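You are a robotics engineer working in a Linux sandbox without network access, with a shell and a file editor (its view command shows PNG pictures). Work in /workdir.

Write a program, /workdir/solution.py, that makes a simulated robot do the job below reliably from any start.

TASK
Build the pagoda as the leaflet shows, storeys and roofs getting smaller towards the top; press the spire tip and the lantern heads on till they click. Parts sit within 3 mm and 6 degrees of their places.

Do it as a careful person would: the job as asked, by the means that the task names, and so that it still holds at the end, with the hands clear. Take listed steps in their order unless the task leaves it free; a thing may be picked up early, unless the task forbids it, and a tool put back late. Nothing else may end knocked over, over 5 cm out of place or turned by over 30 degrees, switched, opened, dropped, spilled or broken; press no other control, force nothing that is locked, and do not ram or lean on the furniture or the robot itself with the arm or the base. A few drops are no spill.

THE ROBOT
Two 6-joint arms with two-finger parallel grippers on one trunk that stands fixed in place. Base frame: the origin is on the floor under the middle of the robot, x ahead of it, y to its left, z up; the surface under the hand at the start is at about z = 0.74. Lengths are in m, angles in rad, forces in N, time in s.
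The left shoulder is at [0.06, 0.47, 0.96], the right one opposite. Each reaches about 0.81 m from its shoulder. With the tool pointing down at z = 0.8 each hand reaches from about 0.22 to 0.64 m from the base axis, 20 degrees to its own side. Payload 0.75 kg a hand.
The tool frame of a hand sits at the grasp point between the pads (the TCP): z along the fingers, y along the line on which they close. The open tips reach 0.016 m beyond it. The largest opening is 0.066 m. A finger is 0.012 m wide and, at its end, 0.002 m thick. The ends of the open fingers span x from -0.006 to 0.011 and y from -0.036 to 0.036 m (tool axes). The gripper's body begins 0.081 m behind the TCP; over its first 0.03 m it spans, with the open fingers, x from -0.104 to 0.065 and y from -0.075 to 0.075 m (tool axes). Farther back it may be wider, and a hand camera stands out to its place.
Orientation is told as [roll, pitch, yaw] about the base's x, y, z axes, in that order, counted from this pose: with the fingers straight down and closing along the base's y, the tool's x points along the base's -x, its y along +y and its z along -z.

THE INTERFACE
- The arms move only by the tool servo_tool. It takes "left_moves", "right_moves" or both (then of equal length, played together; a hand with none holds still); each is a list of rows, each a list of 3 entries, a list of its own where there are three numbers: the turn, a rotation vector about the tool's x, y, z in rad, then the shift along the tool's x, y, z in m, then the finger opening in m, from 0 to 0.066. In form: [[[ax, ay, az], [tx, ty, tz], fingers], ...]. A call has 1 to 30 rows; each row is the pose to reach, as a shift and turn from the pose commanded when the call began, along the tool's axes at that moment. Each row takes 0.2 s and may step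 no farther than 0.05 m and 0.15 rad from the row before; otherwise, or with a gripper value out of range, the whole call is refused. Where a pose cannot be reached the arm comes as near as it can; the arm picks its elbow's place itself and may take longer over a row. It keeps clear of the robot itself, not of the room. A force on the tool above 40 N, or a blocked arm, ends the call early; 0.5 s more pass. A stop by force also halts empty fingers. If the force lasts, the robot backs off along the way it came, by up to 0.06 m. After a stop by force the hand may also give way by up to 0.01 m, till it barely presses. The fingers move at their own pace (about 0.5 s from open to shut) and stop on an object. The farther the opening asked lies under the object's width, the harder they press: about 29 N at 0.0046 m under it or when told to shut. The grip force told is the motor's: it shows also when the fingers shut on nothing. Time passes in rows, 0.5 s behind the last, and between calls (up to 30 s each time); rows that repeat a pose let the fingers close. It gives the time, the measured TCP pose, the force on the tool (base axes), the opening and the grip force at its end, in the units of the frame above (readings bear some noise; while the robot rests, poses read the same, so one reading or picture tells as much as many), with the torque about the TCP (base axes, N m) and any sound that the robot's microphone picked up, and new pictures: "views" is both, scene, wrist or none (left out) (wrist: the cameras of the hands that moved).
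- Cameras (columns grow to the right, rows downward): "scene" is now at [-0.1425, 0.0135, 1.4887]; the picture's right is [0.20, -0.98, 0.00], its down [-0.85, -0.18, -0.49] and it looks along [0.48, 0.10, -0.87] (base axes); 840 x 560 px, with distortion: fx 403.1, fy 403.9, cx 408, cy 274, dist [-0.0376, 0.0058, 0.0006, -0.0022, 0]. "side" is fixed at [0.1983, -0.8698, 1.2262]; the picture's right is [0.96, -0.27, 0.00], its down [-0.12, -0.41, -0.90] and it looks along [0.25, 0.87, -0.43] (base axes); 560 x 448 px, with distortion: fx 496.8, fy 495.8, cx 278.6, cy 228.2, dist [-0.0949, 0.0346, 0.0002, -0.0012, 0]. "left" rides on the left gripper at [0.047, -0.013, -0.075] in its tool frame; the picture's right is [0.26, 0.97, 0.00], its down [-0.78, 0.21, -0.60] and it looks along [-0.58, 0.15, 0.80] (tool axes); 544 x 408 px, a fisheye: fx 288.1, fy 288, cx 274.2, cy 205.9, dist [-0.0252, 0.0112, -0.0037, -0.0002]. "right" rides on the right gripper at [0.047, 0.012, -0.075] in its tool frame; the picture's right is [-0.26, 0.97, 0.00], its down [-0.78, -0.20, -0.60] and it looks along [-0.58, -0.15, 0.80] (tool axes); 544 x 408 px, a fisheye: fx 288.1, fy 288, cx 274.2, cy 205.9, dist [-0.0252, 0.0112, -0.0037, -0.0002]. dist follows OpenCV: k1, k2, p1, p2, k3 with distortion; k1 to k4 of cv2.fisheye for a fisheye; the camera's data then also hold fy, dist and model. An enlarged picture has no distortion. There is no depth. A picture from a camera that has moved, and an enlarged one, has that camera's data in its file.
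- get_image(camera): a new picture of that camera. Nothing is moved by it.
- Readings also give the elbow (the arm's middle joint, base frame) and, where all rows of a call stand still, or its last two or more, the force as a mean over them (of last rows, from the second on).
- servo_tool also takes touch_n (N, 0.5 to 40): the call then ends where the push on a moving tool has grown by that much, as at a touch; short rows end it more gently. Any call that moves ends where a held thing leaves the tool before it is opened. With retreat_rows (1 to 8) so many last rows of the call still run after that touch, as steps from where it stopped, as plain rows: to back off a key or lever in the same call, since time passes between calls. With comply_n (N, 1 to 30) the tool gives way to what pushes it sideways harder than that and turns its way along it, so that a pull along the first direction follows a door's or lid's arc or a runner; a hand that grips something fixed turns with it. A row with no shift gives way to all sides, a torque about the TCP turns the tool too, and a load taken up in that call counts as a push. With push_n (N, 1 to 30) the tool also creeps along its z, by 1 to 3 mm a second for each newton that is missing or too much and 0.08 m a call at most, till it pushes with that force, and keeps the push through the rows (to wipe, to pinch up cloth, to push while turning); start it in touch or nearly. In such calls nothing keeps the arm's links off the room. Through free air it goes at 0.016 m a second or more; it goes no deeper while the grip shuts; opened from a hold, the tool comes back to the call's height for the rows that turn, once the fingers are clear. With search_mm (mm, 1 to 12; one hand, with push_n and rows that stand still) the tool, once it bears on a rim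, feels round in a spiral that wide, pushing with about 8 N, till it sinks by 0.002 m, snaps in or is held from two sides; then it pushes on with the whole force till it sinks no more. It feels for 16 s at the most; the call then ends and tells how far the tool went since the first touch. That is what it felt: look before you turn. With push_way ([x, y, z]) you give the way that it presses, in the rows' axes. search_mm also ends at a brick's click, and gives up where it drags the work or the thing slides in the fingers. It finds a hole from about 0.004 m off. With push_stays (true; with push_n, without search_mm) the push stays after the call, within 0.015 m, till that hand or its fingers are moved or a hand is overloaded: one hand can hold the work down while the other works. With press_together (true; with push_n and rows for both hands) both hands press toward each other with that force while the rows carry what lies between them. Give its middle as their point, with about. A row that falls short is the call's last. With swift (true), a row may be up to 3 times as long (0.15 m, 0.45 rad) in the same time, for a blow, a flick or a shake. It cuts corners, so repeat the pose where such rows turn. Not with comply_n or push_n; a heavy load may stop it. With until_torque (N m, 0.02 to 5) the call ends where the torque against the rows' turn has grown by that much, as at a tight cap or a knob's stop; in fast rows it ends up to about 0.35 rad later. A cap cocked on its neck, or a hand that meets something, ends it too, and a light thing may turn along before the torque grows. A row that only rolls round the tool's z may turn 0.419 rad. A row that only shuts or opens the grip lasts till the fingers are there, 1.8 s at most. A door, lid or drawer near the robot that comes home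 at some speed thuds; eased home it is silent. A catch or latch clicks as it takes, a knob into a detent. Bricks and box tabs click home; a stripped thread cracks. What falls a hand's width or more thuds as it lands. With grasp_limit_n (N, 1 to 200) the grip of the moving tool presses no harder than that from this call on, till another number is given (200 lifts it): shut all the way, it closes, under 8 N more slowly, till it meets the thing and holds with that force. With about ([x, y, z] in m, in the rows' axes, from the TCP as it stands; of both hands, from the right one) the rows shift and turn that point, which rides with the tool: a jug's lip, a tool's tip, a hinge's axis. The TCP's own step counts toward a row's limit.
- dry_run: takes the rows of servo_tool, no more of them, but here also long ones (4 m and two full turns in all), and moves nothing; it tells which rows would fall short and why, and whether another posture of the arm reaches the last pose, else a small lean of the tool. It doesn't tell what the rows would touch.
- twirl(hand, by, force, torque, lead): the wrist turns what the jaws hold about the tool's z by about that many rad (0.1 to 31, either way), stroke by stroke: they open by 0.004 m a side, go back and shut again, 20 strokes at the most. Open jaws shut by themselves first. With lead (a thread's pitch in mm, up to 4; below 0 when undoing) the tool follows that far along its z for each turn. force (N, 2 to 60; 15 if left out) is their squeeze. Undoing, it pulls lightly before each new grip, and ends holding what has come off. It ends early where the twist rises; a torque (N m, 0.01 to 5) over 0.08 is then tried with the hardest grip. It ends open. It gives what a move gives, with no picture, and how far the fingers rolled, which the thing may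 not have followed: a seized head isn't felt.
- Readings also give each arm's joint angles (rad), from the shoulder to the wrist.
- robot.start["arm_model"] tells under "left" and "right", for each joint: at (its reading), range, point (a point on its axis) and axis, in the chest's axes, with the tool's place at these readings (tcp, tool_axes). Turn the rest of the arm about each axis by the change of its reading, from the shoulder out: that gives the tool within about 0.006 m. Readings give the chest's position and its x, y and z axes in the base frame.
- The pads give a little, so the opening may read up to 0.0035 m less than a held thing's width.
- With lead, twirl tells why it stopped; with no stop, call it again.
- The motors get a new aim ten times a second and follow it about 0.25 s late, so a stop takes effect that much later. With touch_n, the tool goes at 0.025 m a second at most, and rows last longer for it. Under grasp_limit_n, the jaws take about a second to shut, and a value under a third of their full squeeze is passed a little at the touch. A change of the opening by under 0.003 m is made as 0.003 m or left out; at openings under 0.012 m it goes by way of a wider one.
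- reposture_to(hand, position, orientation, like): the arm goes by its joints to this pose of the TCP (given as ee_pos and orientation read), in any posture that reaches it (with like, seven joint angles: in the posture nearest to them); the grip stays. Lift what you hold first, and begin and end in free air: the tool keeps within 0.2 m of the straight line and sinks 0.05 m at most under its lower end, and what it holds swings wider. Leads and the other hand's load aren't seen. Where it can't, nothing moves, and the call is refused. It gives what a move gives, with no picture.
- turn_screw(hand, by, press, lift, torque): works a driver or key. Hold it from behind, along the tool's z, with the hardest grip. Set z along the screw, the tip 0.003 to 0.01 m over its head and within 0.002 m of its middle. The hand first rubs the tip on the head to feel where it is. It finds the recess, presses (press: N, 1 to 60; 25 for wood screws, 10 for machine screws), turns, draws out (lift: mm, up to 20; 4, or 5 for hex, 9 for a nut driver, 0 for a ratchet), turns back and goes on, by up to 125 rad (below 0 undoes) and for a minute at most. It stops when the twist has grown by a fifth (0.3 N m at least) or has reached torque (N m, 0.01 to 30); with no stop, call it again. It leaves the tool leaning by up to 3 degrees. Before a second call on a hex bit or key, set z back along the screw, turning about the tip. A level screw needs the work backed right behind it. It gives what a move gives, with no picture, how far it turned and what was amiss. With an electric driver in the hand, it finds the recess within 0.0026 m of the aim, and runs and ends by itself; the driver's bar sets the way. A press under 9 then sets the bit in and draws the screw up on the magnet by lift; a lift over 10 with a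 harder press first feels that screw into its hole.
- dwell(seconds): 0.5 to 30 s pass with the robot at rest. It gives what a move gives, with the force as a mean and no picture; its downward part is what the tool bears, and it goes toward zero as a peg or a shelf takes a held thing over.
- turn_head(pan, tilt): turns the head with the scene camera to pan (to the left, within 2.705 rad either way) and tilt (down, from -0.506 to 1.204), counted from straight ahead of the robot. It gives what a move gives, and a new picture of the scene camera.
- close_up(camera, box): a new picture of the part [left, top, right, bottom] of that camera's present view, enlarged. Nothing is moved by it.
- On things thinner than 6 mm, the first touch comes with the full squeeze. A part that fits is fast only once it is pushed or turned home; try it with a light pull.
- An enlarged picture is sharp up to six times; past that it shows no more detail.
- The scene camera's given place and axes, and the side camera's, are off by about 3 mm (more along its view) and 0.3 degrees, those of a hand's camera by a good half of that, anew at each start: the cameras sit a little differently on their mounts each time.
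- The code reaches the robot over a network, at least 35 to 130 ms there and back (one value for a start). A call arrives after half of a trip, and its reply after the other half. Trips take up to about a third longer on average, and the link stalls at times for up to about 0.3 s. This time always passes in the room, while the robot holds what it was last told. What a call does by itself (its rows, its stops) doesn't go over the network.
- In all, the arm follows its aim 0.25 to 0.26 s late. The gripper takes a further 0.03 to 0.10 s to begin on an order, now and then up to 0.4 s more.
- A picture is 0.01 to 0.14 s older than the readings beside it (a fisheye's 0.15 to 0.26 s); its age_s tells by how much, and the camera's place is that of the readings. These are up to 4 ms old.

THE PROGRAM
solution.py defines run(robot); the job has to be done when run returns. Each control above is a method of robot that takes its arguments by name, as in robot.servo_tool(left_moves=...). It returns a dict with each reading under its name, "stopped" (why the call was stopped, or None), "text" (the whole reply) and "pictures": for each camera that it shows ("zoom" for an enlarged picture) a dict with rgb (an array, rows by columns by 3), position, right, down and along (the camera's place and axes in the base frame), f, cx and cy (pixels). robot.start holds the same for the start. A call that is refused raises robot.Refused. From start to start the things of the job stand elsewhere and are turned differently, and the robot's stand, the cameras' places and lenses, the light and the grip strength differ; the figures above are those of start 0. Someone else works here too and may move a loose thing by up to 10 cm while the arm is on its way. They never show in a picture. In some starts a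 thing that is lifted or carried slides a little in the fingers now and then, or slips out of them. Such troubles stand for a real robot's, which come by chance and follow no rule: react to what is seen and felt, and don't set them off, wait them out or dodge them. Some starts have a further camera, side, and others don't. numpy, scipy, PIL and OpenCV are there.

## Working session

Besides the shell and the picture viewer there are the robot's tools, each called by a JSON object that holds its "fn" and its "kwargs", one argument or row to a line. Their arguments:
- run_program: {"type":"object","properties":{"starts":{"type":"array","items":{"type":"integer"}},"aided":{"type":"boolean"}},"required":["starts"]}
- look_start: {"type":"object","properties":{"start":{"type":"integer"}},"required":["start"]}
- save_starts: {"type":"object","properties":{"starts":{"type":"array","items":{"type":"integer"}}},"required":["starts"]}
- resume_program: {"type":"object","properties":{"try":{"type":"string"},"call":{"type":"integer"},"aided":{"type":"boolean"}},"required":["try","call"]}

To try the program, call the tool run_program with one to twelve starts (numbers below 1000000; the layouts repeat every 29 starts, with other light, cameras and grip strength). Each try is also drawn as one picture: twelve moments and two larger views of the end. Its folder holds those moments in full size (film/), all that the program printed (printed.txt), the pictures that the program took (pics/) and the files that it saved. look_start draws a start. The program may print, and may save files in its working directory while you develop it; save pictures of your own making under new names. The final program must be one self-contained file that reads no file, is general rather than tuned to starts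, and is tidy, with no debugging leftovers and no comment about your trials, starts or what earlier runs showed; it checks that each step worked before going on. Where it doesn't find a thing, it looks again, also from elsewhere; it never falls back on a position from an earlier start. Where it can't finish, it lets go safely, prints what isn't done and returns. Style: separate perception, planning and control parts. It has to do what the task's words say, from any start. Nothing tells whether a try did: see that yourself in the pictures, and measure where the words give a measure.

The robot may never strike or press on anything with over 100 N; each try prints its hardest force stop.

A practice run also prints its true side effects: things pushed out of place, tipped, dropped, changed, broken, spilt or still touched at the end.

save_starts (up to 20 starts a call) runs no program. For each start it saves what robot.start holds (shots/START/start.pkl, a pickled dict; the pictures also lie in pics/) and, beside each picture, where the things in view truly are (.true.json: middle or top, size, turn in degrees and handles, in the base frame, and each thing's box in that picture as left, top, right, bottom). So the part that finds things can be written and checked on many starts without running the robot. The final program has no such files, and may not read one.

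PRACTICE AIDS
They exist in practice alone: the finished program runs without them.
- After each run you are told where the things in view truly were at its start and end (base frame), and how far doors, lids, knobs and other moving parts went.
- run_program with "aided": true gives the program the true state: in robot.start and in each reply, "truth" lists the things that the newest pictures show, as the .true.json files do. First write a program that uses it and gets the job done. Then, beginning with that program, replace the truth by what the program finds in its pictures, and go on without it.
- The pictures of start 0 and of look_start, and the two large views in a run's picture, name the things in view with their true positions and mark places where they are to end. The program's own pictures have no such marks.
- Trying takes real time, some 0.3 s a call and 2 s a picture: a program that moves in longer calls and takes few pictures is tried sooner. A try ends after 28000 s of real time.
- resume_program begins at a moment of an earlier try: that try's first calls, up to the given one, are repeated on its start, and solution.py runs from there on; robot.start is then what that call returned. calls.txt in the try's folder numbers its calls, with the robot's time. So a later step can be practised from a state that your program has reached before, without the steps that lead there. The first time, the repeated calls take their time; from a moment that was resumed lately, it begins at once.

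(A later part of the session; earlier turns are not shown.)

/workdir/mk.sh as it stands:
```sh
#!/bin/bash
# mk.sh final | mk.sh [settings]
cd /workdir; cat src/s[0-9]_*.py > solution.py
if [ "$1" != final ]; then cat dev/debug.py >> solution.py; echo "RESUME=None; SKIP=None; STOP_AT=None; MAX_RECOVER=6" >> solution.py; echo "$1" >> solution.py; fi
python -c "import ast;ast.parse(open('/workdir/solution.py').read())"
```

```bash
cd /workdir && cat src/s4_planning.py
```

```text
# ======================================================================================================
# Planning
# ======================================================================================================

HOVER = 0.035
FAR = 0.03
HOP_COST = 3.0
PARKED = {side: inverse(side, shift(0.1, 0.78 * sign, 1.1) @ spin(2, 1.45 * sign) @ TOOL_DOWN)
          for side, sign in zip(SIDES, (1, -1))}
FOREARM_BALLS = np.array([[0, 0, z, 0.045] for z in np.linspace(0, FOREARM, 6)])
ROBOT_BODY = Shape().solid(*[rectangle(500, 1300, z, x=-75) for z in (0, 835)])
for shoulder in SHOULDER.values():
    ROBOT_BODY.solid(*[rectangle(190, 190, z, y=shoulder[1] / MM, x=shoulder[0] / MM) for z in (835, 1000)])


@dataclass
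class Step:
    """A step of the leaflet. The part engages `depth` above its seat on the support."""
    part: str
    support: str
    seat: np.ndarray
    depth: float
    clicks: bool


def leaflet_steps():
    def step(part, support, x, y, z, depth, clicks=False):
        return Step(part, support, shift(x * MM, y * MM, z * MM), depth * MM, clicks)

    steps = [step("stairs", "base", 0, -30.5, 6, 8)]
    steps += [step(f"post {n}", "base", x, -68, 6, 8) for n, x in ((1, -62), (2, 62))]
    steps += [step(f"head {n}", f"post {n}", 0, 0, 30, 9, True) for n in (1, 2)]
    for n in range(1, 6):
        steps.append(step(f"storey {n}", f"roof {n - 1}", 0, 0, 22, 10) if n > 1 else
                     step("storey 1", "base", 0, 25, 30, 10))
        steps.append(step(f"roof {n}", f"storey {n}", 0, 0, 16, 8))
    steps.append(step("spire", "roof 5", 0, 0, 22, 16))
    steps += [step(f"ring {n}", "spire", 0, 0, 4 + 12 * n, 58 - 12 * n) for n in (1, 2, 3)]
    return steps + [step("tip", "spire", 0, 0, 52, 10, True)]


def raised(pose, height):
    return shift(z=height) @ pose


def standoff(kind, grips):
    """How far the tool has to draw back from a grip to be clear of the part."""
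    return np.maximum(HOVER, 0.03 - apply(invert(grips), kind.shape.corners)[..., 2].min(-1))


def levelled(kind, pose):
    """A round part that lies, turned about its own axis so that its y axis is level."""
    if kind.folds < ROUND or abs(pose[2, 2]) > 0.9:
        return pose
    return pose @ spin(2, np.arctan2(pose[2, 1], pose[2, 0]))


def seat_pose(world, step):
    """Where a part is to end: on its support, and as near to its place on the base as the play allows."""
    seat, base = world.pose(step.support) @ step.seat, world.pose("base")
    yaw = np.arctan2(*(base[:3, :2].T @ seat[:3, 0])[::-1])
    if kind_of(step.part).folds == 4:
        seat = seat @ spin(2, -np.clip((yaw + np.pi / 4) % (np.pi / 2) - np.pi / 4, -0.6 * DEG, 0.6 * DEG))
    return seat


def posture_cost(side, tools):
    """How awkward tool poses are for an arm; infinite where it can't take them."""
    q = inverse(side, tools)
    bend, lean = q[..., 2] - CRANK, np.arccos(np.clip(-tools[..., 2, 2], -1, 1))
    sight = np.arccos(np.clip(0.47 * tools[..., 2, 0] - 0.88 * tools[..., 2, 2], -1, 1))
    cost = ((lean / 0.7) ** 2 + (tools[..., 2, 1] / 0.15) ** 2 + (sight / 1.2) ** 4 + (0.5 / (bend + 1e-6)) ** 3
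            + (q[..., 3] / 1.5) ** 2 + (0.35 / (q[..., 4] + 1e-6)) ** 2 + (q[..., 5] / 2.7) ** 10)
    possible = (bend > 0.33) & (q[..., 4] > 0.3) & ((q > JOINT_LOW + 0.2) & (q < JOINT_HIGH - 0.2)).all(-1)
    return np.where(possible, cost, np.inf)


def gaps(world, side, q, probes, skip=(), extra=()):
    """For each posture, how far the arm keeps from the table and from each thing, the latter counted up to FAR."""
    frames = links(side, q)
    centres = np.concatenate([apply(frames[-1], probes[:, :3]), apply(frames[2], FOREARM_BALLS[:, :3])], 1)
    radii = np.broadcast_to(np.r_[probes[:, 3], FOREARM_BALLS[:, 3]], centres.shape[:2])
    found = [(centres[..., 2] - TABLE - radii).min(1)]
    things = [(kind_of(name).shape, world.pose(name)) for name in world.things if name not in skip]
    low, high = (centres - radii[..., None]).min(0), (centres + radii[..., None]).max(0)
    for shape, pose in [*things, *extra, (ROBOT_BODY, np.eye(4))]:
        corners = apply(pose, shape.corners)
        close = np.maximum(corners.min(0) - high, low - corners.max(0)).max(-1) < FAR
        points, radius = centres[:, close], radii[:, close]
        gap = np.maximum(corners.min(0) - points, points - corners.max(0)).max(-1) - radius
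        near = gap < FAR
        gap[near] = np.maximum(gap[near], shape.distance(apply(invert(pose), points[near])) - radius[near])
        found.append(gap.min(1, initial=FAR))
    return np.array(found).T


def cramp_cost(gap):
    """The cost of working at these gaps; infinite where the hand would touch something."""
    return np.where(gap > 0.6 * MM, (2 * MM / np.maximum(gap, 0.6 * MM)) ** 2, np.inf).sum(-1)


def carried_probes(world, side, opening):
    """Balls in the tool's axes that cover the hand and what it holds."""
    probes, name = hand_probes(opening), world.held(side)
    if name is None:
        return probes
    shape = kind_of(name).shape
    points = apply(world.belief.local[name], shape.points[::1 + len(shape.points) // 50])
    return np.vstack([probes, np.c_[points, np.full(len(points), MM)]])


def densify(side, postures, stride, turn):
    """Adds postures in between, so that the tool's steps stay under a stride and a turn."""
    dense = [postures[0]]
    for a, b in zip(postures, postures[1:]):
        tools = forward(side, np.linspace(a, b, 9))
        steps = invert(tools[:-1]) @ tools[1:]
        angle = np.arccos(np.clip((np.trace(steps, axis1=1, axis2=2) - 2) / 2, -1, 1))
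        count = np.ceil(8 * max(norm(steps[:, :3, 3], axis=1).max() / stride, angle.max() / turn, 1e-3))
        dense += list(np.linspace(a, b, int(count) + 1)[1:])
    return np.array(dense)


def transit(world, side, goal, opening):
    """Joint angles along a short way to the goal that keeps clear of everything; None if there is no such way."""
    start, chance = world.joints(side), np.random.default_rng(0)
    probes, skip = carried_probes(world, side, max(opening, world.opening[side])), [world.held(side)]

    def lifted(q, height):
        tool, via = forward(side, q), q.copy()
        via[:3] = inverse(side, raised(tool, max(0.0, height - tool[2, 3])))[:3]
        via[2] = max(via[2], CRANK + 0.3)
        via[4] = np.clip(q[4] + q[1] + q[2] - via[1] - via[2], 0.3, 2.0)
        return via

    options = [[start, goal]]
    for height in np.arange(0.82, 1.2, 0.04):
        first, last = lifted(start, height), lifted(goal, height)
        options += [[start, first, goal], [start, last, goal], [start, first, last, goal]]
        for _ in range(12):
            middle = (first + last) / 2 + chance.normal(size=6) * [0.25, 0.3, 0.35, 0, 0.3, 0]
            options.append([start, first, np.clip(middle, [-2, -1.2, 0.5, -3, 0.3, -3], JOINT_HIGH - 0.2), last, goal])
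    lengths = [norm(np.diff(option, axis=0) * [5, 5, 3, 1, 1, 0.3], axis=1).sum() + 0.1 * len(option)
               for option in options]
    best = -np.inf, None
    for index in np.argsort(lengths):
        path = densify(side, options[index], 0.012, 0.1)
        gap = gaps(world, side, path, probes, skip)
        gone = np.r_[0, np.cumsum(norm(np.diff(forward(side, path)[:, :3, 3], axis=0), axis=1))][:, None]
        wanted = np.minimum(gap[0] + 0.25 * gone, gap[-1] + 0.25 * (gone[-1] - gone)) - 2 * MM
        spare = (gap - np.minimum(wanted, np.r_[0.07, np.full(gap.shape[1] - 1, 0.025)])).min()
        if spare > best[0] and (gap > np.minimum(np.minimum(gap[0], gap[-1]) - 2 * MM, 2 * MM)).all():
            best = spare, np.array(options[index])
        if spare >= 0:
            break
    return best[1]


def free_places(world, name):
    """Footings on the table and the trays with room for the part, where both arms come nearest."""
    cell, origin = 0.002, world.table[0]
    free = np.zeros(((world.table[1] - origin) / cell).astype(int)[::-1], np.uint8)
    free[8:-8, 8:-8] = 1
    for other in world.things - {name} - {world.held(side) for side in SIDES}:
        for piece in kind_of(other).shape.pieces[other.endswith("tray"):]:
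            cells = (apply(world.pose(other), piece)[:, :2] - origin) / cell
            cv2.fillConvexPoly(free, cv2.convexHull(cells.round().astype(np.int32)), 0)
    room = cv2.distanceTransform(free, cv2.DIST_L2, 5) * cell - 0.9 * kind_of(name).shape.radius
    rows, columns = np.nonzero(room > 0.008)
    places = origin + cell * np.c_[columns, rows]
    merit = 2 * np.minimum(room[rows, columns], 0.03) - np.max([norm(places - at[:2], axis=1)
                                                                for at in SHOULDER.values()], 0)
    found = []
    while len(places) and len(found) < 40:
        found.append(places[merit.argmax()])
        apart = norm(places - found[-1], axis=1) > 0.035
        places, merit = places[apart], merit[apart]
    return np.array([shift(*place, z) for place, z in zip(found, world.floor(np.array(found)))])


@dataclass
class Hold:
    """A hand at a part: the part's pose, the tool's pose in the part's axes, and the opening to come and go with."""
    side: str
    pose: np.ndarray
    grip: np.ndarray
    opening: float


class Route:
    """The easiest way to bring a part to its seat: in one go, or putting it down on the way to change the grip.

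    The states are the seat, the part's present pose and poses on the floor. Their costs for each hand and grip
    are first judged by the arm's posture alone; those on the best way are then checked for room, until all are.
    """

    def __init__(self, world, step, regrip=False):
        name = self.name = step.part
        self.world, self.kind = world, kind_of(name)
        holder = next((side for side in SIDES if world.held(side) == name), None)
        self.grips = self.kind.grips
        if holder:
            self.grips = np.vstack([self.grips, [invert(world.belief.local[name])]])
        self.local = self.kind.turns @ self.grips[:, None]
        self.poses = np.array([seat_pose(world, step), levelled(self.kind, world.pose(name))])
        self.lifts, self.care = {0: step.depth + 0.02}, {0: 2.5 if step.clicks else 1.0}
        self.costs = np.vstack([self.posture_costs(pose[None], self.lifts.get(k, HOVER)).min(-1) * self.care.get(k, 1)
                                for k, pose in enumerate(self.poses)])
        self.holds = {}
        if holder:
            self.costs[0, :, -1] += 100 * regrip
            self.costs[1] = np.inf
            self.costs[1, SIDES.index(holder), -1], self.holds[1] = 0, None
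        self.cost, self.legs = self.solve()
        if self.cost > 2 * HOP_COST:
            self.add_stations()
            self.cost, self.legs = self.solve()

    def posture_costs(self, poses, lift):
        """Costs by pose, hand, grip and turn, for poses that differ only along the floor."""
        attitude = poses[0] @ self.local
        usable = (attitude[..., 2, 2] < 0.1) & (abs(attitude[..., 2, 1]) < 0.45)
        tools = poses[:, None] @ self.local[usable]
        backed = tools.copy()
        backed[..., 3] -= tools[..., 2] * standoff(self.kind, self.local[usable])[:, None]
        costs = np.full((len(poses), 2) + usable.shape, np.inf, np.float32)
        for hand, side in enumerate(SIDES):
            costs[:, hand, usable] = np.max([posture_cost(side, each) for each in (tools, backed, raised(tools, lift))], 0)
        return costs

    def add_stations(self):
        footings = free_places(self.world, self.name)
        for rest in self.kind.rests[:2] if len(footings) else ():
            upright = rest[2, 2] > 0.99
            if upright and self.name == "spire":
                continue
            yaws = spin(2, np.arange(ROUND // self.kind.folds if upright else ROUND) * 2 * np.pi / ROUND)
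            poses = (footings[:, None] @ yaws @ rest).reshape(-1, 4, 4)
            self.poses = np.vstack([self.poses, poses])
            self.costs = np.vstack([self.costs, self.posture_costs(poses, HOVER).min(-1) + 1.5 * (not upright)])

    def check(self, state):
        """Adds the cost of cramped room to a state, and keeps the best turn and opening for each grip."""
        pose, lift = self.poses[state], self.lifts.get(state, HOVER)
        postures = self.posture_costs(pose[None], lift)[0] * self.care.get(state, 1)
        openings = [min(self.kind.width + extra * MM, 0.066) for extra in (11, 6)]
        costs = np.stack([postures] * len(openings), -1)
        for (hand, side), (k, opening) in itertools.product(enumerate(SIDES), enumerate(openings)):
            usable = postures[hand] < 12 * self.care.get(state, 1)
            costs[hand, ~usable, k] = np.inf
            if usable.any():
                gap = np.min([gaps(self.world, side, inverse(side, raised(pose @ self.local[usable], height)),
                                   hand_probes(opening), [self.name], [(self.kind.shape, pose)])
                              for height in (0, lift / 2)], 0)
                costs[hand, usable, k] += cramp_cost(gap)
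                if state == 0 and self.kind.knob:
                    costs[hand, usable, k] += cramp_cost(gaps(self.world, side, inverse(side, pose @ self.local[usable]),
                                                              hand_probes(self.kind.width), [self.name]))
        costs = costs.reshape(2, len(self.grips), -1)
        self.costs[state] = costs.min(-1) + np.nan_to_num(self.costs[state] - postures.min(-1), posinf=0)
        self.holds[state] = [[Hold(side, pose, self.local[grip, best // len(openings)], openings[best % len(openings)])
                              for grip, best in enumerate(costs[hand].argmin(-1))] for hand, side in enumerate(SIDES)]

    def solve(self):
        """The total cost, and the legs as (state from, state to, hand, grip)."""
        while True:
            costs = self.costs.reshape(len(self.costs), -1)
            ahead = [np.r_[0, np.full(len(costs) - 1, np.inf)]]
            for _ in range(3):
                ahead.append((costs + (costs + ahead[-1][:, None]).min(0)).min(1) + HOP_COST)
                ahead[-1][0] = 0
                total, ahead[-1][1] = ahead[-1][1], np.inf
            if np.isinf(total):
                return total, []
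            legs, state = [], 1
            for rest in ahead[-2::-1]:
                if state:
                    target, grip = np.unravel_index((costs[state] + costs + rest[:, None]).argmin(), costs.shape)
                    legs.append((state, target, *divmod(grip, len(self.grips))))
                    state = target
            unchecked = {state for leg in legs for state in leg[:2]} - set(self.holds)
            if not unchecked:
                return total, legs
            for state in unchecked:
                self.check(state)

    def first_leg(self):
        """How to take the part (None if it is held), how to put it down, and whether that is on its seat."""
        source, target, hand, grip = self.legs[0]
        return self.holds[source] and self.holds[source][hand][grip], self.holds[target][hand][grip], target == 0


def pressing_pose(world, step):
    """The part's height on its pin, as an upright pose on the axis of its seat."""
    return shift(*seat_pose(world, step)[:2, 3], world.pose(step.part)[2, 3])


def pressing_holds(world, step):
    """Ways to set the fingertips on a part's knob. The best press straight, and close along the way it leans."""
    kind, pose, opening, found = kind_of(step.part), pressing_pose(world, step), 0.02, []
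    aside = spot(invert(pose) @ world.pose(step.part), kind.knob * MM * UP) * [1, 1, 0]
    for side in SIDES:
        heading = spin(2, np.arctan2(*(pose[:2, 3] - SHOULDER[side][:2])[::-1]))
        local = (heading @ kind.turns @ grips((kind.knob + 1,), 0)[:, None]).reshape(-1, 4, 4)
        local = local[local[:, 2, 2] < -0.6]
        q = inverse(side, pose @ local)
        costs = (np.maximum(posture_cost(side, pose @ local), posture_cost(side, raised(pose @ local, 0.02)))
                 + (q[:, 3] / 0.3) ** 2 + (norm(np.cross(local[:, :3, 1], aside), axis=1) / (2 * MM)) ** 2
                 + cramp_cost(gaps(world, side, q, hand_probes(opening), [step.part])))
        found += [(cost, Hold(side, pose, grip, opening)) for cost, grip in zip(costs, local) if np.isfinite(cost)]
    return [hold for _, hold in sorted(found, key=lambda entry: entry[0])]


def lookouts(world, around):
    """Hands and tool poses for looking over the table from above, the nearest to a place first."""
    found = []
    for place in itertools.product(*[np.arange(low + 0.07, high, 0.17) for low, high in world.table.T]):
        options = []
        for side in SIDES:
            heading = shift(*place, TABLE) @ spin(2, np.arctan2(*(place - SHOULDER[side][:2])[::-1]))
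            tools = (heading @ spin(2, np.array([[0], [np.pi / 2], [-np.pi / 2]])) @ spin(1, np.arange(-4, 3) * 0.2)
                     @ shift(z=0.14) @ TOOL_DOWN).reshape(-1, 4, 4)
            clear = gaps(world, side, inverse(side, tools), hand_probes(0.066)).min(1) > 0.02
            options += [(cost, side, tool) for cost, tool in zip(posture_cost(side, tools[clear]), tools[clear])]
        cost, side, tool = min(options, key=lambda entry: entry[0], default=(np.inf, None, None))
        if np.isfinite(cost):
            found.append((norm(place - around[:2]), side, tool))
    return [entry[1:] for entry in sorted(found, key=lambda entry: entry[0])]


def viewpoint(world, view, tool, name):
    """A tool pose near this one from which the hand's camera sees as much of a thing as the load lets it."""
    side = view.camera
    tools = np.array([tool] + [shift(far * np.cos(angle), far * np.sin(angle), rise) @ tool
                               for far in (0.025, 0.05, 0.08, 0.11) for rise in (0, 0.03)
                               for angle in np.arange(8) * np.pi / 4])
    gap = gaps(world, side, inverse(side, tools), carried_probes(world, side, world.opening[side]),
               [world.held(side)]).min(1)
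    tools = tools[(np.isfinite(posture_cost(side, tools)) & (gap > 0.012)) | (np.arange(len(tools)) == 0)]
    merits = []
    for candidate in tools:
        with world.imagining(side, candidate):
            outline = world.outline(view, name)
        merits.append(min(len(outline) / outline.total, 0.7) - 3 * norm((candidate - tool)[:3, 3]))
    return tools[np.argmax(merits)]
```

```bash
cd /workdir && cat src/s5_control.py dev/debug.py
```

```text
# ======================================================================================================
# Control
# ======================================================================================================

# How far each joint stays behind its aim after turning forwards, and backwards; refined while the arm works.
USUAL_LAG = np.array([[-5, 7, 4, -3, -3, -4], [5, 35, 14, 3, 2, 4]]) * 1e-3
STICKING = np.array([1.5, 1.0, 2.0, 3.0, 2.5, 4.0]) * 1e-3
RUN_UPS = np.array(list(itertools.product((-1, 1), repeat=6))) * np.array([8, 12, 10, 16, 18, 16]) * 1e-3
JOINT_STIFFNESS = np.array([43.0, 265.0, 227.0, 10.4, 37.0, 10.4])
TOUCH, SQUARING, HARDEST = 5.5, 17.0, 33.0


class Trouble(Exception):
    """Something isn't as believed. The cure is to back off and look again."""


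def read_pose(reply, side):
    pose = shift(*reply[f"{side}_ee_pos"])
    pose[:3, :3] = Rotation.from_euler("xyz", reply[f"{side}_orientation"]).as_matrix()
    return pose @ TOOL_DOWN


class Arm:
    """Moves one arm. Its joints stick, so each is aimed beyond its goal by the lag it has in that direction."""

    def __init__(self, rig, side):
        self.rig, self.side, self.world = rig, side, rig.world
        self.aim, self.grip = self.reading, 0.066
        self.lags, self.backwards = USUAL_LAG.copy(), np.zeros(6, int)

    @property
    def reading(self):
        return self.world.belief.readings[self.side]

    @property
    def tool(self):
        return self.world.pose(f"{self.side} hand")

    @property
    def force(self):
        """How hard the tool presses down; about 2 N of it are the joints' friction."""
        return self.rig.forces[self.side][2]

    @property
    def lag(self):
        return self.lags[self.backwards, range(6)]

    def reading_for(self, tool):
        belief = self.world.belief
        return inverse(self.side, tool @ invert(belief.local[f"{self.side} hand"])) - belief.offsets[self.side]

    def jacobian(self, point):
        return arm_jacobian(self.side, self.reading + self.world.belief.offsets[self.side], spot(self.tool, point))

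    def error(self, goal, point):
        """The way from the tool to a goal, for a point on the tool, in the base's axes."""
        return np.r_[spot(goal, point) - spot(self.tool, point), untwist(goal @ invert(self.tool))[3:]]

    def send(self, aims, grips=(), rests=2):
        """Plays joint aims, then finger openings, then rows at rest."""
        aims = list(densify(self.side, [self.aim, *aims], 0.035, 0.12)[1:])
        rows = [(aim, self.grip) for aim in aims] + [((aims or [self.aim])[-1], grip) for grip in grips]
        rows += rows[-1:] * rests
        for first in range(0, len(rows), 24):
            chunk, origin = rows[first:first + 24], invert(forward(self.side, self.aim))
            steps = [untwist(origin @ forward(self.side, aim)).tolist() for aim, _ in chunk]
            moves = [[step[3:], step[:3], float(grip)] for step, (_, grip) in zip(steps, chunk)]
            reply = self.rig.call("servo_tool", views="none", **{f"{self.side}_moves": moves})
            self.aim, self.grip = chunk[-1]
            self.heed(reply)

    def set_aim(self, aim):
        """A short move by the joints, which is more exact than rows are."""
        pose = forward(self.side, aim) @ TOOL_DOWN
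        reply = self.rig.call("reposture_to", hand=self.side, position=pose[:3, 3].tolist(),
                              orientation=Rotation.from_matrix(pose[:3, :3]).as_euler("xyz").tolist(),
                              like=self.rig.joint_angles[self.side])
        self.aim = aim
        self.heed(reply)

    def heed(self, reply):
        """A stop is trouble, unless it only tells that empty fingers have come off something they pressed on."""
        reason = reply["stopped"] or "out of reach" * ("out of reach" in reply["text"])
        if reason:
            self.aim = self.reading
            if self.world.held(self.side) or "left the tool" not in reason:
                raise Trouble(f"the {self.side} arm was stopped: {reason}")

    def aims_along(self, path):
        """Aims that lead through joint readings; a joint that turns back first takes up its slack."""
        aims, before, moved = [], self.reading, np.zeros(6, bool)
        for goal in path:
            moving = abs(goal - before) > STICKING
            self.backwards = np.where(moving, goal < before, self.backwards)
            if not aims:
                aims.append(self.aim + 0.8 * moving * (before - self.lag - self.aim))
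            before, moved = np.where(moving, goal, before), moved | moving
            aims.append(np.where(moved, before - self.lag, self.aim))
        return aims

    def travel(self, goal):
        """Goes to joint angles by a way that is clear."""
        way = transit(self.world, self.side, goal, self.grip)
        if way is None:
            raise Trouble(f"the {self.side} arm has no clear way")
        self.send(self.aims_along(self.reading_for(forward(self.side, densify(self.side, way, 0.03, 0.1)[1:]))))

    def line(self, *goals, stride=0.008):
        """Goes in straight lines."""
        poses = [self.tool]
        for goal in goals:
            start = poses[-1]
            way = untwist(invert(start) @ goal)
            count = int(max(norm(way[:3]) / stride, norm(way[3:]) / 0.05)) + 1
            poses += [start @ twist(way * (k + 1) / count) for k in range(count)]
        self.send(self.aims_along(self.reading_for(np.array(poses[1:]))))

    def fingers(self, *openings):
        self.send([], openings, rests=1)

    def step(self, goal, learning=0.0):
        """A short move to joint readings; in free air it can teach the lags."""
        moving = abs(goal - self.reading) > STICKING
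        self.set_aim(self.aims_along([goal])[-1])
        self.lags[self.backwards, range(6)] += learning * moving * (self.reading - goal)
        self.lags = np.clip(self.lags, USUAL_LAG - 0.025, USUAL_LAG + 0.025)

    def approach(self, goal, point, onward, leeway):
        """Brings a point on the tool to its goal, ready to go on in the direction onward.

        Joints that slide come to rest more evenly than joints that are nudged, so each trial takes a run-up.
        The first stops short, as the lags aren't known yet. A tool that has overshot isn't drawn back.
        """
        target, short = (self.reading_for(shift(*-way * onward) @ goal) for way in (0, 0.003))
        astray = norm(RUN_UPS @ self.jacobian(point)[:3].T - 0.009 * onward, axis=1)
        run_up = RUN_UPS[np.argmin(astray + 1.3 * np.maximum(0, np.sign(RUN_UPS) * (short - target)).sum(1))]
        self.step(short - run_up, 0.5)
        self.step(short, 0.9)
        for trial in range(6):
            if trial or norm(np.cross(self.error(goal, point)[:3], onward)) > 1.5 * leeway[0]:
                self.step(target - run_up, 0.5)
            self.step(target, 0.5)
            error = self.error(goal, point)
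            if (abs(error) < leeway * (1 + 0.25 * trial)).all() or error[:3] @ onward < -0.002:
                break

    def loaded(self, point, force):
        """The aim that adds this force, and no torque, at a point on the tool."""
        return self.aim + self.jacobian(point)[:3].T @ force / JOINT_STIFFNESS

    def lower(self, goal, point, firm):
        """Goes down to the goal in short steps, or until something bears a firm push. Tells how far above it ends."""
        height, stuck = -self.error(goal, point)[2], 0
        while height > 1.2 * MM and stuck < 7 and self.force < firm + (0 if stuck else 4):
            if self.force > TOUCH:
                self.set_aim(self.loaded(point, -2.5 * UP))
            else:
                self.step(self.reading_for(raised(goal, max(height - 0.004, 0) - stuck * MM)))
            before, height = height, -self.error(goal, point)[2]
            stuck = stuck + 1 if before - height < MM else 0
        return height

    def press(self, goal, point):
        """Pushes straight down towards the goal, harder and harder until it clicks, then on to set the part square."""
        held_firm = 0
        for _ in range(28):
            reach, error = self.jacobian(point)[:3], self.error(goal, point)[:3]
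            firm = self.force > (SQUARING if self.rig.task in self.rig.clicked else HARDEST)
            held_firm += firm
            if held_firm > 2 or norm(error[:2]) > 0.007 or error[2] > 0.005:
                break
            sideways = np.linalg.solve((reach / JOINT_STIFFNESS @ reach.T)[:2, :2], 0.5 * error[:2])
            self.send([self.loaded(point, np.r_[sideways, 0.0 if firm else -3.0])], rests=1)
        for _ in range(6):
            if self.force > 2 * TOUCH:
                self.send([self.aim + 0.4 * (self.reading - self.lag - self.aim)], rests=1)

    def relax(self):
        """Takes the load off the joints without moving."""
        self.set_aim(self.reading - self.lags.mean(0))


class Rig:
    """The robot, with the world as its readings and pictures tell it. A click counts for the part named by task."""

    def __init__(self, robot):
        self.robot, start = robot, robot.start
        self.joint_angles, self.forces = {}, {}
        self.task, self.clicked, self.thudded = None, set(), False
        self.world = World({side: (read_pose(start, side), given_pose(start["pictures"][side])) for side in SIDES})
        self.take(start)
        self.arms = {side: Arm(self, side) for side in SIDES}
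        self.views = {side: View(side, start["pictures"][side]) for side in SIDES}

    def take(self, reply):
        for side in SIDES:
            if f"{side}_ee_pos" in reply:
                self.world.read_arm(side, inverse(side, read_pose(reply, side)), reply[f"{side}_grip_width"])
                self.joint_angles[side] = list(reply[f"{side}_joint angles"])
                self.forces[side] = reply[f"{side}_ft_force"]
        heard = reply["text"].partition("heard:")[2].partition("\n")[0]
        if "click" in heard or "snap" in heard:
            self.clicked.add(self.task)
        self.thudded |= "thud" in heard
        return reply

    def call(self, control, **arguments):
        try:
            return self.take(getattr(self.robot, control)(**arguments))
        except self.robot.Refused as refusal:
            raise Trouble(f"{control} was refused: {refusal}") from refusal

    def picture(self, camera):
        self.views[camera] = View(camera, self.call("get_image", camera=camera)["pictures"][camera])
        return self.views[camera]

    def close_up(self, camera, points, columns=1, rows=1):
        """An enlarged picture, in so many tiles, of the part of a camera's view that holds these points."""
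        wide = self.views[camera]
        pixels = np.clip(wide.pixels(apply(invert(self.world.pose(camera)), points)), 0, wide.size)
        low, high, count = pixels.min(0), pixels.max(0), np.array([columns, rows])
        aspect = np.array([1.0, 2 / 3 if camera == "scene" else 1.0])
        size = np.minimum(aspect * max(100, (((high - low) / count + 12) / aspect).max()), wide.size)
        tiles = []
        for index in itertools.product(range(columns), range(rows)):
            corner = np.clip(low + (high - low) * (np.array(index) + 0.5) / count - size / 2, 0, wide.size - size)
            box = [int(value) for value in np.r_[corner, corner + size]]
            tiles.append(self.call("close_up", camera=camera, box=box)["pictures"]["zoom"])
        return View(camera, mosaic(tiles))




# ---------------- dev hooks ----------------
import pickle, time, os, traceback, copy
np.seterr(all='ignore'); np.set_printoptions(precision=2,suppress=True,linewidth=200)
LOG=open('log.txt','w'); T0=time.time(); N=[0]; LOOK=[0]; TRUTH=[None]; CALLS=[]; MATCH={}; NOBS=[0]
def log(*a):
    LOG.write(f'[{N[0]:4d} {time.time()-T0:5.0f}] '+' '.join(str(x) for x in a)+'\n'); LOG.flush()
_print=print
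def print(*a): log('PRINT',*a); _print(*a)
def wrap(cls,name):
    def deco(f):
        old=getattr(cls,name); setattr(cls,name,lambda self,*a,**k:f(old,self,*a,**k))
    return deco
TN={'pagoda base':'base','stone stairs':'stairs','spire':'spire','spire ring':'ring'}
for i,o in enumerate('first second third fourth fifth'.split()): TN[o+' storey']=f'storey {i+1}'; TN[o+' roof']=f'roof {i+1}'
@wrap(Rig,'call')
def _(old,s,control,**k):
    N[0]+=1; t=time.time(); r=old(s,control,**k)
    if r.get('truth'): TRUTH[0]=r['truth']
    if control in('servo_tool','reposture_to'):
        side=k.get('hand') or ('left' if 'left_moves' in k else 'right')
        CALLS.append(dict(n=N[0],side=side,rows=len(k.get(side+'_moves',[])),q=s.world.belief.readings[side].copy(),F=r[side+'_ft_force'],Fm=r.get(side+'_mean force'),w=r[side+'_grip_width'],t=r['time'],dt=time.time()-t))
        s.reply=r
    extra=[l for l in r['text'].split('\n') if not l.startswith(('time','left_','right_','chest','head pan','left joints','right joints','truth')) and len(l)<400 and control in('servo_tool','reposture_to') and l.strip()]
    if r['stopped'] or extra: log('REPLY',r['stopped'],extra)
    return r
@wrap(Arm,'send')
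def _(old,s,*a,**k):
    try: old(s,*a,**k)
    finally: CALLS[-1].update(aim=s.aim.copy(),back=s.backwards.copy())
@wrap(Arm,'set_aim')
def _(old,s,*a,**k):
    try: old(s,*a,**k)
    finally: CALLS[-1].update(aim=s.aim.copy(),back=s.backwards.copy())
def overlay(w,view,scale):
    im=cv2.resize(view.rgb.clip(0,255).astype(np.uint8),None,fx=scale,fy=scale,interpolation=cv2.INTER_CUBIC)
    for n in sorted(w.things):
        for p in (w.outline(view,n).pixels+.5)*scale-.5: cv2.circle(im,tuple(int(x*16) for x in p),14,(0,255,255) if MATCH.get(n) else (255,0,255),-1,cv2.LINE_AA,4)
    return im
@wrap(World,'observe')
def _(old,s,view,name,*a,**k):
    NOBS[0]+=1
    before=s.belief.relative(view.camera,name)[0]; m=old(s,view,name,*a,**k); MATCH[name]=m
    if m: m.moved=norm(spot(m.pose,kind_of(name).shape.centre)-spot(before,kind_of(name).shape.centre))*1e3
    return m
def snapshot(w): return copy.deepcopy((w.belief.__dict__,w.things,w.table,w.opening,w.last_seen_from))
@wrap(World,'update')
def _(old,s,view,*a,**k):
    MATCH.clear(); NOBS[0]=0; LOOK[0]+=1; pre=snapshot(s); t=time.process_time(); r=old(s,view,*a,**k)
    log(f'  look{LOOK[0]} {view.camera} f{view.focal[0]:.0f} {time.process_time()-t:.1f}s x{NOBS[0]//max(1,len(MATCH))}:',', '.join(f'{n} {m.support:.2f}/{m.count}/{m.moved:.1f}/s{m.surprise:.0f}' if m else n+' NO' for n,m in MATCH.items()),'MISSING' if r[1] else '',r[1] or '')
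    v=copy.copy(view); v._grain={}; v.image=v.glare=None; v.rgb=cv2.imencode('.png',view.rgb.clip(0,255).round().astype(np.uint8))[1]
    pickle.dump(dict(view=v.__dict__,pre=pre,post=snapshot(s),truth=TRUTH[0],n=N[0],args=(a,k)),open(f'look{LOOK[0]}.pkl','wb'))
    return r
def truth_error(w,name):
    c=spot(w.pose(name),kind_of(name).shape.centre); ts=[t for t in TRUTH[0] or () if TN.get(t['name'])==(name if not name.startswith('ring') else 'ring')]
    if not ts: return None
    t=min(ts,key=lambda t:norm(c-t['centre'])); M=w.pose(name); f=kind_of(name).folds
    return short(np.r_[(c-t['centre'])*1e3,0 if f==ROUND else (np.degrees(np.arctan2(M[1,0],M[0,0]))-t['yaw']+180/f)%(360/f)-180/f]),t['tilt']
def desc(h):
    T=h.pose@h.grip; return f'{h.side} {(T[:3,3]*1e3).round()} lean{np.degrees(np.arccos(np.clip(-T[2,2],-1,1))):.0f} o{h.opening*1e3:.0f} q{inverse(h.side,T)}'
def dump_state(s):
    pickle.dump((snapshot(s.world),{h:(a.aim,a.grip,a.lags,a.backwards) for h,a in s.arms.items()},{c:dict(v.__dict__,rgb=None,image=None,glare=None,_grain={}) for c,v in s.rig.views.items()},(s.failures,s.rig.clicked,s.waiting,s.checked,s.tried)),open(f'state{N[0]}.pkl','wb'))
@wrap(Builder,'press_home')
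def _(old,s,step):
    log('PRESS',step.part); dump_state(s); old(s,step)
@wrap(Builder,'search')
def _(old,s,step):
    log('SEARCH',step.part); dump_state(s); old(s,step)
@wrap(Builder,'judge')
def _(old,s,step):
    log('  seat',step.part,short(untwist(invert(seat_pose(s.world,step))@s.world.pose(step.part))[:3]*1e3),'tilt %.1f'%np.degrees(np.arccos(min(1,s.world.pose(step.part)[2,2]))),'truth err',truth_error(s.world,step.part))
    old(s,step)
for nm in ('pick','put_down','mount'):
    def f(old,s,x,hold,nm=nm):
        name=getattr(x,'part',x); log(nm.upper(),name,desc(hold)); dump_state(s)
        old(s,x,hold)
    wrap(Builder,nm)(f)
U=np.array([1e3]*3+[1/DEG]*3)
def short(v,d=1): return '['+' '.join(f'{x:.{d}f}' for x in v)+']'
@wrap(Arm,'approach')
def _(old,s,goal,point,*a):
    tr=[]; st=s.step
    def step(*a): st(*a); tr.append(s.error(goal,point)*U)
    s.step=step
    try: old(s,goal,point,*a)
    finally: del s.step; log('  approach up',*[short(t[:3]) for t in tr if abs(t[2])<4.5],'n',len(tr),'tilt',short(tr[-1][3:]) if tr else '')
@wrap(Arm,'lower')
def _(old,s,goal,point,*a,**k):
    tr=[]; st=s.set_aim
    def step(*a): st(*a); tr.append(short(s.error(goal,point)[:3]*1e3)+str(round(s.rig.reply[s.side+'_ft_force'][2])))
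    s.set_aim=step
    try: h=old(s,goal,point,*a,**k)
    finally: del s.set_aim; log('  lower',*tr,'tilt',short((s.error(goal,point)*U)[3:]))
    return h
@wrap(World,'grasp')
def _(old,s,side,name,grip):
    g=s.pose(name)@grip; T=s.pose(side+' hand'); log('  grasp w%.1f'%((s.opening[side]-kind_of(name).width)*1e3),short(untwist(invert(g@shift(*PINCH))@T@shift(*PINCH))*U)); old(s,side,name,grip)
@wrap(Arm,'press')
def _(old,s,goal,point):
    tr=[]; st=s.send
    def send(*a,**k): st(*a,**k); tr.append(short(-s.error(goal,point)[:3]*1e3)+str(round(s.force))+'*'*(s.rig.task in s.rig.clicked))
    s.send=send
    try: old(s,goal,point)
    finally: del s.send; log('  press w%.1f'%(s.world.opening[s.side]*1e3),*tr)
@wrap(Builder,'survey')
def _(old,s,*a,**k):
    t=time.process_time(); old(s,*a,**k); log('SURVEY missing',[n for n in EVERYTHING if n not in s.world.things],f'{time.process_time()-t:.0f}s')
RECOVERS=[0]
@wrap(Builder,'recover')
def _(old,s,*a,**k):
    RECOVERS[0]+=1; log('RECOVER'); dump_state(s)
    if RECOVERS[0]>MAX_RECOVER: raise SystemError('too many recoveries')
    old(s,*a,**k)
def restore(b,path):
    snap,arms,views,*more=pickle.load(open(path,'rb')); w=b.world
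    if more: b.failures,b.rig.clicked,b.waiting,b.checked,b.tried=(*more[0],set())[:5]
    w.belief.__dict__,w.things,w.table,op,w.last_seen_from=snap
    b.rig.take(b.rig.robot.start)
    for h,a in b.arms.items(): a.aim,a.grip,a.lags,a.backwards=arms[h]
    for c,d in views.items(): v=View.__new__(View); v.__dict__=d; v.glare=np.zeros((4,4),np.uint8); b.rig.views[c]=v
def run(robot):
    try:
        if RESUME: robot.start['pictures']=pickle.load(open('/workdir/shots/0/start.pkl','rb'))['pictures']
        b=Builder(robot)
        if RESUME: restore(b,RESUME); b.begin=lambda:None; N[0]=int(RESUME.split('state')[-1][:-4])
        if SKIP: b.steps=[x for x in b.steps if not x.part.startswith(SKIP)]
        if STOP_AT: b.steps=b.steps[:[s.part for s in b.steps].index(STOP_AT)+1]
        globals().get('SETUP',lambda b:0)(b)
        b.build(); b.finish()
    except BaseException: print(traceback.format_exc()[-900:])
    pickle.dump(CALLS,open('calls.pkl','wb')); print(f'calls {N[0]} looks {LOOK[0]} real {time.time()-T0:.0f}s cpu {time.process_time():.0f}s')
```

```bash
cd /workdir && cat src/s6_job.py
```

```text
# ======================================================================================================
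# The job
# ======================================================================================================

EVERYTHING = sum(SEARCH_ORDER, ())
MOST_FAILURES = 8


def leeway(kind, across, upright):
    """How exactly a part is to be placed, along and about the base's axes."""
    return np.array([across * MM, across * MM, upright * MM, DEG, DEG, (4 if kind.folds == ROUND else 0.5) * DEG])


class Builder:
    """Works through the leaflet: finds each part, brings it to its seat, and checks that it sits."""

    def __init__(self, robot):
        self.rig = Rig(robot)
        self.world, self.arms, self.steps = self.rig.world, self.rig.arms, leaflet_steps()
        self.failures = {step.part: 0 for step in self.steps}
        self.tried, self.checked, self.waiting, self.unsure = set(), set(), {}, False

    def build(self):
        self.attempt(self.begin)
        for _ in range(200):
            step = self.next_step()
            if step is None:
                self.attempt(self.recover)
                if self.next_step() is None:
                    break
            elif not self.attempt(self.advance, step):
                self.failures[step.part] += 1
            if self.unsure or self.rig.thudded:
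                self.attempt(self.recover)

    def attempt(self, action, *arguments):
        try:
            action(*arguments)
        except Trouble as trouble:
            print(f"Trouble: {trouble}.")
            self.unsure = True
            return False
        return True

    def done(self, step):
        return self.world.mounted(step.part) and step.part in self.checked

    def next_step(self):
        """The first step that is neither done, nor given up, nor behind one that was."""
        blocked, held = set(), {self.world.held(side) for side in SIDES}
        steps = []
        for step in self.steps:
            if not self.done(step):
                if self.failures[step.part] >= MOST_FAILURES or step.support in blocked:
                    blocked |= {step.part, step.support} - {"base"}
                else:
                    steps.append(step)
        return next((step for step in steps if step.part in held), steps[0] if steps else None)

    def finish(self):
        """Lets go of what is still held, clears the hands away and tells how the job stands."""
        for side in SIDES:
            self.attempt(self.let_go, side)
            self.attempt(self.park, side)
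        undone = [step.part for step in self.steps if not self.done(step)]
        print("Not done: " + ", ".join(undone) + "." if undone else "The pagoda is built.")

    # ---- Looking ----

    def begin(self):
        for side in SIDES:
            self.world.calibrate(self.rig.views[side])
            self.arms[side].relax()
            self.park(side)
        picture = self.rig.call("turn_head", pan=0.15, tilt=0.9)["pictures"]["scene"]
        self.world.belief.local["scene"] = given_pose(picture)
        self.rig.views["scene"] = View("scene", picture)
        self.world.find_table(self.rig.views["scene"])
        self.world.detect(self.rig.views["scene"], ["base", "leaflet"])
        self.survey()

    def park(self, side):
        """Takes an arm out of the way; one that holds a part waits over the place it took it from."""
        goal = self.waiting[side] if self.world.held(side) else PARKED[side]
        if abs(self.world.joints(side) - goal).max() > 0.15:
            self.arms[side].travel(goal)

    def survey(self):
        """Checks all things in an enlarged picture of the table, and searches for those that have gone."""
        world = self.world
        (near, right), (far, left) = world.table
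        corners = np.array([[x, y, TABLE] for x in (near, min(far, near + 0.65)) for y in (right, left)])
        view = self.rig.close_up("scene", corners, 3, 2)
        if "base" in world.things and not world.observe(view, "base", doubtful=True):
            world.relocate_base(view)
        for _ in range(6):
            gone = self.forget(world.update(view)[1])
            for step in self.steps:
                if step.part in self.tried - world.things and {"base", step.support} <= world.things:
                    if world.suppose(view, step.part, raised(seat_pose(world, step), 0.003)):
                        self.judge(step)
            if not gone:
                break
        world.detect(view, EVERYTHING, (0, 1, 2))
        self.unsure = self.rig.thudded = False

    def forget(self, missing):
        """Drops the missing things from the world, but none that is held or bears another."""
        bearing = {step.support for step in self.steps if self.world.mounted(step.part)}
        gone = missing - bearing - {"base"} - {self.world.held(side) for side in SIDES}
        self.world.things -= gone
        self.checked -= gone
        return gone

    def recover(self):
        for side, arm in self.arms.items():
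            name = self.world.held(side)
            arm.relax()
            if name and not self.holds(side, name):
                self.world.belief.attach(name, None)
                self.world.things.remove(name)
                arm.fingers(kind_of(name).width)
            self.park(side)
        self.survey()

    def search(self, step):
        """Looks for a part from above with the hands' cameras, on its seat as well as on the table."""
        world, name = self.world, step.part
        around = world.pose(name if name in world.belief.slot else "scene")[:3, 3]
        for side, tool in lookouts(world, around)[:12]:
            self.park(SIDES[side == "left"])
            self.arms[side].grip = 0.066
            self.arms[side].travel(inverse(side, tool))
            view = self.rig.picture(side)
            world.update(view)
            world.detect(view, [name, "base"], (0, 1, 2))
            if {name, "base"} <= world.things:
                return
        raise Trouble(f"the {name} can't be found")

    def look(self, side, *needed):
        world = self.world
        seen, missing = world.update(self.rig.picture(side), doubtful=needed)
        self.unsure |= any(world.belief.parent[name] is None and name not in FIXTURES for name in missing)
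        for name in sorted(set(needed) - seen):
            raise Trouble(f"the {name} isn't where it was")

    def look_closely(self, side, name, below):
        """An enlarged look at a small part and at what lies under it."""
        shape, pose = kind_of(name).shape, self.world.pose(name)
        if shape.radius < 0.035:
            points = np.vstack([apply(raised(pose, -drop), shape.corners) for drop in (0, below)])
            self.world.update(self.rig.close_up(side, points))

    def holds(self, side, name):
        return -0.004 < self.world.opening[side] - kind_of(name).width < 0.002

    # ---- Handling ----

    def advance(self, step):
        """Does the next thing that brings a part nearer to its seat."""
        world, name = self.world, step.part
        self.rig.task = name
        if not {name, "base"} <= world.things:
            return self.search(step)
        if world.mounted(name):
            return self.press_home(step)
        route = Route(world, step, regrip=self.failures[name] % 3 == 2)
        if not route.legs:
            raise Trouble(f"no grip brings the {name} to its seat")
        take, put, last = route.first_leg()
        self.park(SIDES[put.side == "left"])
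        if take:
            return self.pick(name, take)
        return self.mount(step, put) if last else self.put_down(name, put)

    def pick(self, name, hold):
        world, arm, kind = self.world, self.arms[hold.side], kind_of(name)
        grip = invert(world.pose(name)) @ hold.pose @ hold.grip

        def tool(back):
            return world.pose(name) @ grip @ shift(z=-back)

        back = standoff(kind, grip)
        arm.grip = hold.opening
        arm.travel(inverse(arm.side, tool(back)))
        for _ in range(3):
            self.look(arm.side, name)
            if norm(arm.error(tool(back), PINCH)[:3]) < 0.008:
                break
            arm.line(tool(back))
        above = back - 0.026
        arm.line(tool(above + 0.008))
        self.look(arm.side, name)
        arm.approach(tool(above), PINCH, tool(0)[:3, 2], leeway(kind, 1.0, 2.0))
        for _ in range(3):
            arm.step(arm.reading_for(tool(0)))
            if (abs(arm.error(tool(0), PINCH)) < leeway(kind, 1.5, 1.2) * [1, 1, 1, 2, 2, 3]).all():
                break
        arm.relax()
        arm.fingers(*np.arange(hold.opening - 0.004, kind.width - 0.005, -0.004), 0, 0)
        if not self.holds(arm.side, name):
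            arm.fingers(hold.opening)
            arm.line(tool(back))
            raise Trouble(f"the fingers didn't close on the {name}")
        world.grasp(arm.side, name, grip)
        self.rig.clicked.discard(name)
        self.waiting[arm.side] = inverse(arm.side, raised(arm.tool, HOVER))
        arm.line(raised(arm.tool, HOVER))

    def release(self, arm, name, opening):
        grip = invert(self.world.belief.local[name])
        arm.relax()
        self.world.belief.attach(name, None)
        arm.fingers(*np.arange(kind_of(name).width, opening, 0.004), opening)
        arm.line(arm.tool @ shift(z=-standoff(kind_of(name), grip)), stride=0.006)

    def let_go(self, side):
        """Sets a held part down where it was taken from."""
        arm, name = self.arms[side], self.world.held(side)
        if name:
            self.park(side)
            arm.lower(raised(arm.tool, -2 * HOVER), PINCH, TOUCH)
            self.release(arm, name, min(kind_of(name).width + 0.008, 0.066))

    def put_down(self, name, hold):
        world, arm = self.world, self.arms[hold.side]
        pose = hold.pose @ hold.grip @ world.belief.local[name]

        def tool(height):
            return raised(pose, height) @ invert(world.belief.local[name])

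        arm.travel(inverse(arm.side, tool(HOVER)))
        self.look(arm.side, name)
        arm.line(tool(0.007))
        arm.lower(tool(-0.008), PINCH, TOUCH)
        self.release(arm, name, hold.opening)
        world.rest_on_floor(name)
        self.look(arm.side, name)

    def mount(self, step, hold):
        """Sets the held part into or onto its seat and lets go."""
        world, arm, name, kind = self.world, self.arms[hold.side], step.part, kind_of(step.part)
        turn = hold.grip @ world.belief.local[name]

        def tool(height, attempt=0):
            aside = 0.45 * MM * np.sqrt(attempt) * np.array([np.cos(2.4 * attempt), np.sin(2.4 * attempt)])
            return shift(*aside, height) @ seat_pose(world, step) @ turn @ invert(world.belief.local[name])

        hover = step.depth + 0.02
        arm.travel(inverse(arm.side, viewpoint(world, self.rig.views[arm.side], tool(hover), step.support)))
        self.look(arm.side, name, step.support)
        self.look_closely(arm.side, step.support, 0)
        arm.line(tool(hover), tool(step.depth + 0.009))
        self.tried.add(name)
        for attempt in range(8):
            self.look(arm.side, name)
            self.look_closely(arm.side, name, 0.02)
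            foot = world.belief.local[name][:3, 3]
            if attempt and step.clicks:
                # A part that may be on its pin stays low: lifted farther, it would pull its support out.
                arm.step(arm.reading_for(tool(step.depth + 0.002, attempt)))
            else:
                arm.approach(tool(step.depth + 0.002, attempt), foot, -UP, leeway(kind, 0.4, 1))
            height = arm.lower(tool(-0.004, attempt), foot, 7) - 0.004
            if height < step.depth - (0.002 if step.clicks else 0.004):
                break
            arm.step(arm.reading_for(raised(arm.tool, 0.004 if step.clicks else 0.008)))
        else:
            raise Trouble(f"the {name} doesn't go on")
        if step.clicks:
            self.attempt(arm.press, tool(0, attempt), foot)
        self.release(arm, name, hold.opening)
        self.check_seat(arm.side, step)

    def check_seat(self, side, step):
        world, name = self.world, step.part
        world.belief.attach(name, "base")
        if name in self.rig.clicked:
            world.belief.local[name] = invert(world.pose("base")) @ seat_pose(world, step)
        world.belief.loosen(name, spread(1, 1, 1 if name in self.rig.clicked else 2, 3, 3, 1))
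        self.look(side, name)
        self.look_closely(side, name, 0)
        self.judge(step)
        if not world.mounted(name):
            raise Trouble(f"the {name} doesn't sit right")

    def judge(self, step):
        """Takes a part as seated, as still to be pressed, or as one that has to be set in anew."""
        world, name, clicked = self.world, step.part, step.part in self.rig.clicked
        pose = invert(seat_pose(world, step)) @ world.pose(name)
        aside, height, tilt = norm(pose[:2, 3]), pose[2, 3], np.arccos(min(pose[2, 2], 1))
        share = 0.75 if self.failures[name] < 2 else 1.0
        if max(aside / 0.003, height / 0.004, tilt / (6 * DEG)) < share and (clicked or not step.clicks):
            folds = kind_of(name).folds
            yaw = np.arctan2(pose[1, 0], pose[0, 0])
            yaw = yaw if folds == ROUND else np.round(yaw * folds / (2 * np.pi)) * 2 * np.pi / folds
            world.seat(name, step.support, step.seat @ spin(2, yaw))
            self.checked.add(name)
        elif not (step.clicks and (clicked or (aside < 0.005 and height < step.depth and tilt < 20 * DEG))):
            world.belief.attach(name, None)

    def press_home(self, step):
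        """Takes the knob of a part on its pin between the fingertips, which sets it straight, and presses on it."""
        world, name = self.world, step.part
        holds = pressing_holds(world, step)
        if not holds:
            raise Trouble(f"no hand can press on the {name}")
        hold = holds[self.failures[name] // 2 % len(holds)]
        arm = self.arms[hold.side]

        def tool(height):
            return raised(pressing_pose(world, step), height) @ hold.grip

        self.park(SIDES[hold.side == "left"])
        arm.grip = hold.opening
        arm.travel(inverse(arm.side, tool(0.022)))
        self.look(arm.side, name)
        self.look_closely(arm.side, name, 0.01)
        arm.line(tool(0.009))
        arm.approach(tool(0), FINGERTIPS, -UP, leeway(kind_of(name), 0.6, 1))
        arm.relax()
        arm.fingers(0.016, 0.011, 0.0065, 0.0065)
        self.attempt(arm.press, tool(seat_pose(world, step)[2, 3] - world.pose(name)[2, 3] - 0.003), FINGERTIPS)
        arm.relax()
        arm.fingers(0.011, 0.015, hold.opening)
        arm.line(raised(arm.tool, 0.025), stride=0.006)
        self.check_seat(arm.side, step)
        if name not in self.checked:
            raise Trouble(f"the {name} " + ("leans" if name in self.rig.clicked else "didn't click"))


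def run(robot):
    builder = Builder(robot)
    try:
        builder.build()
    finally:
        builder.finish()
```

```bash
cd /workdir && ./mk.sh "MAX_RECOVER=15" && free -m
```

```text
               total        used        free      shared  buff/cache   available
Mem:            3984         339        3651          13         218        3645
Swap:              0           0           0
```

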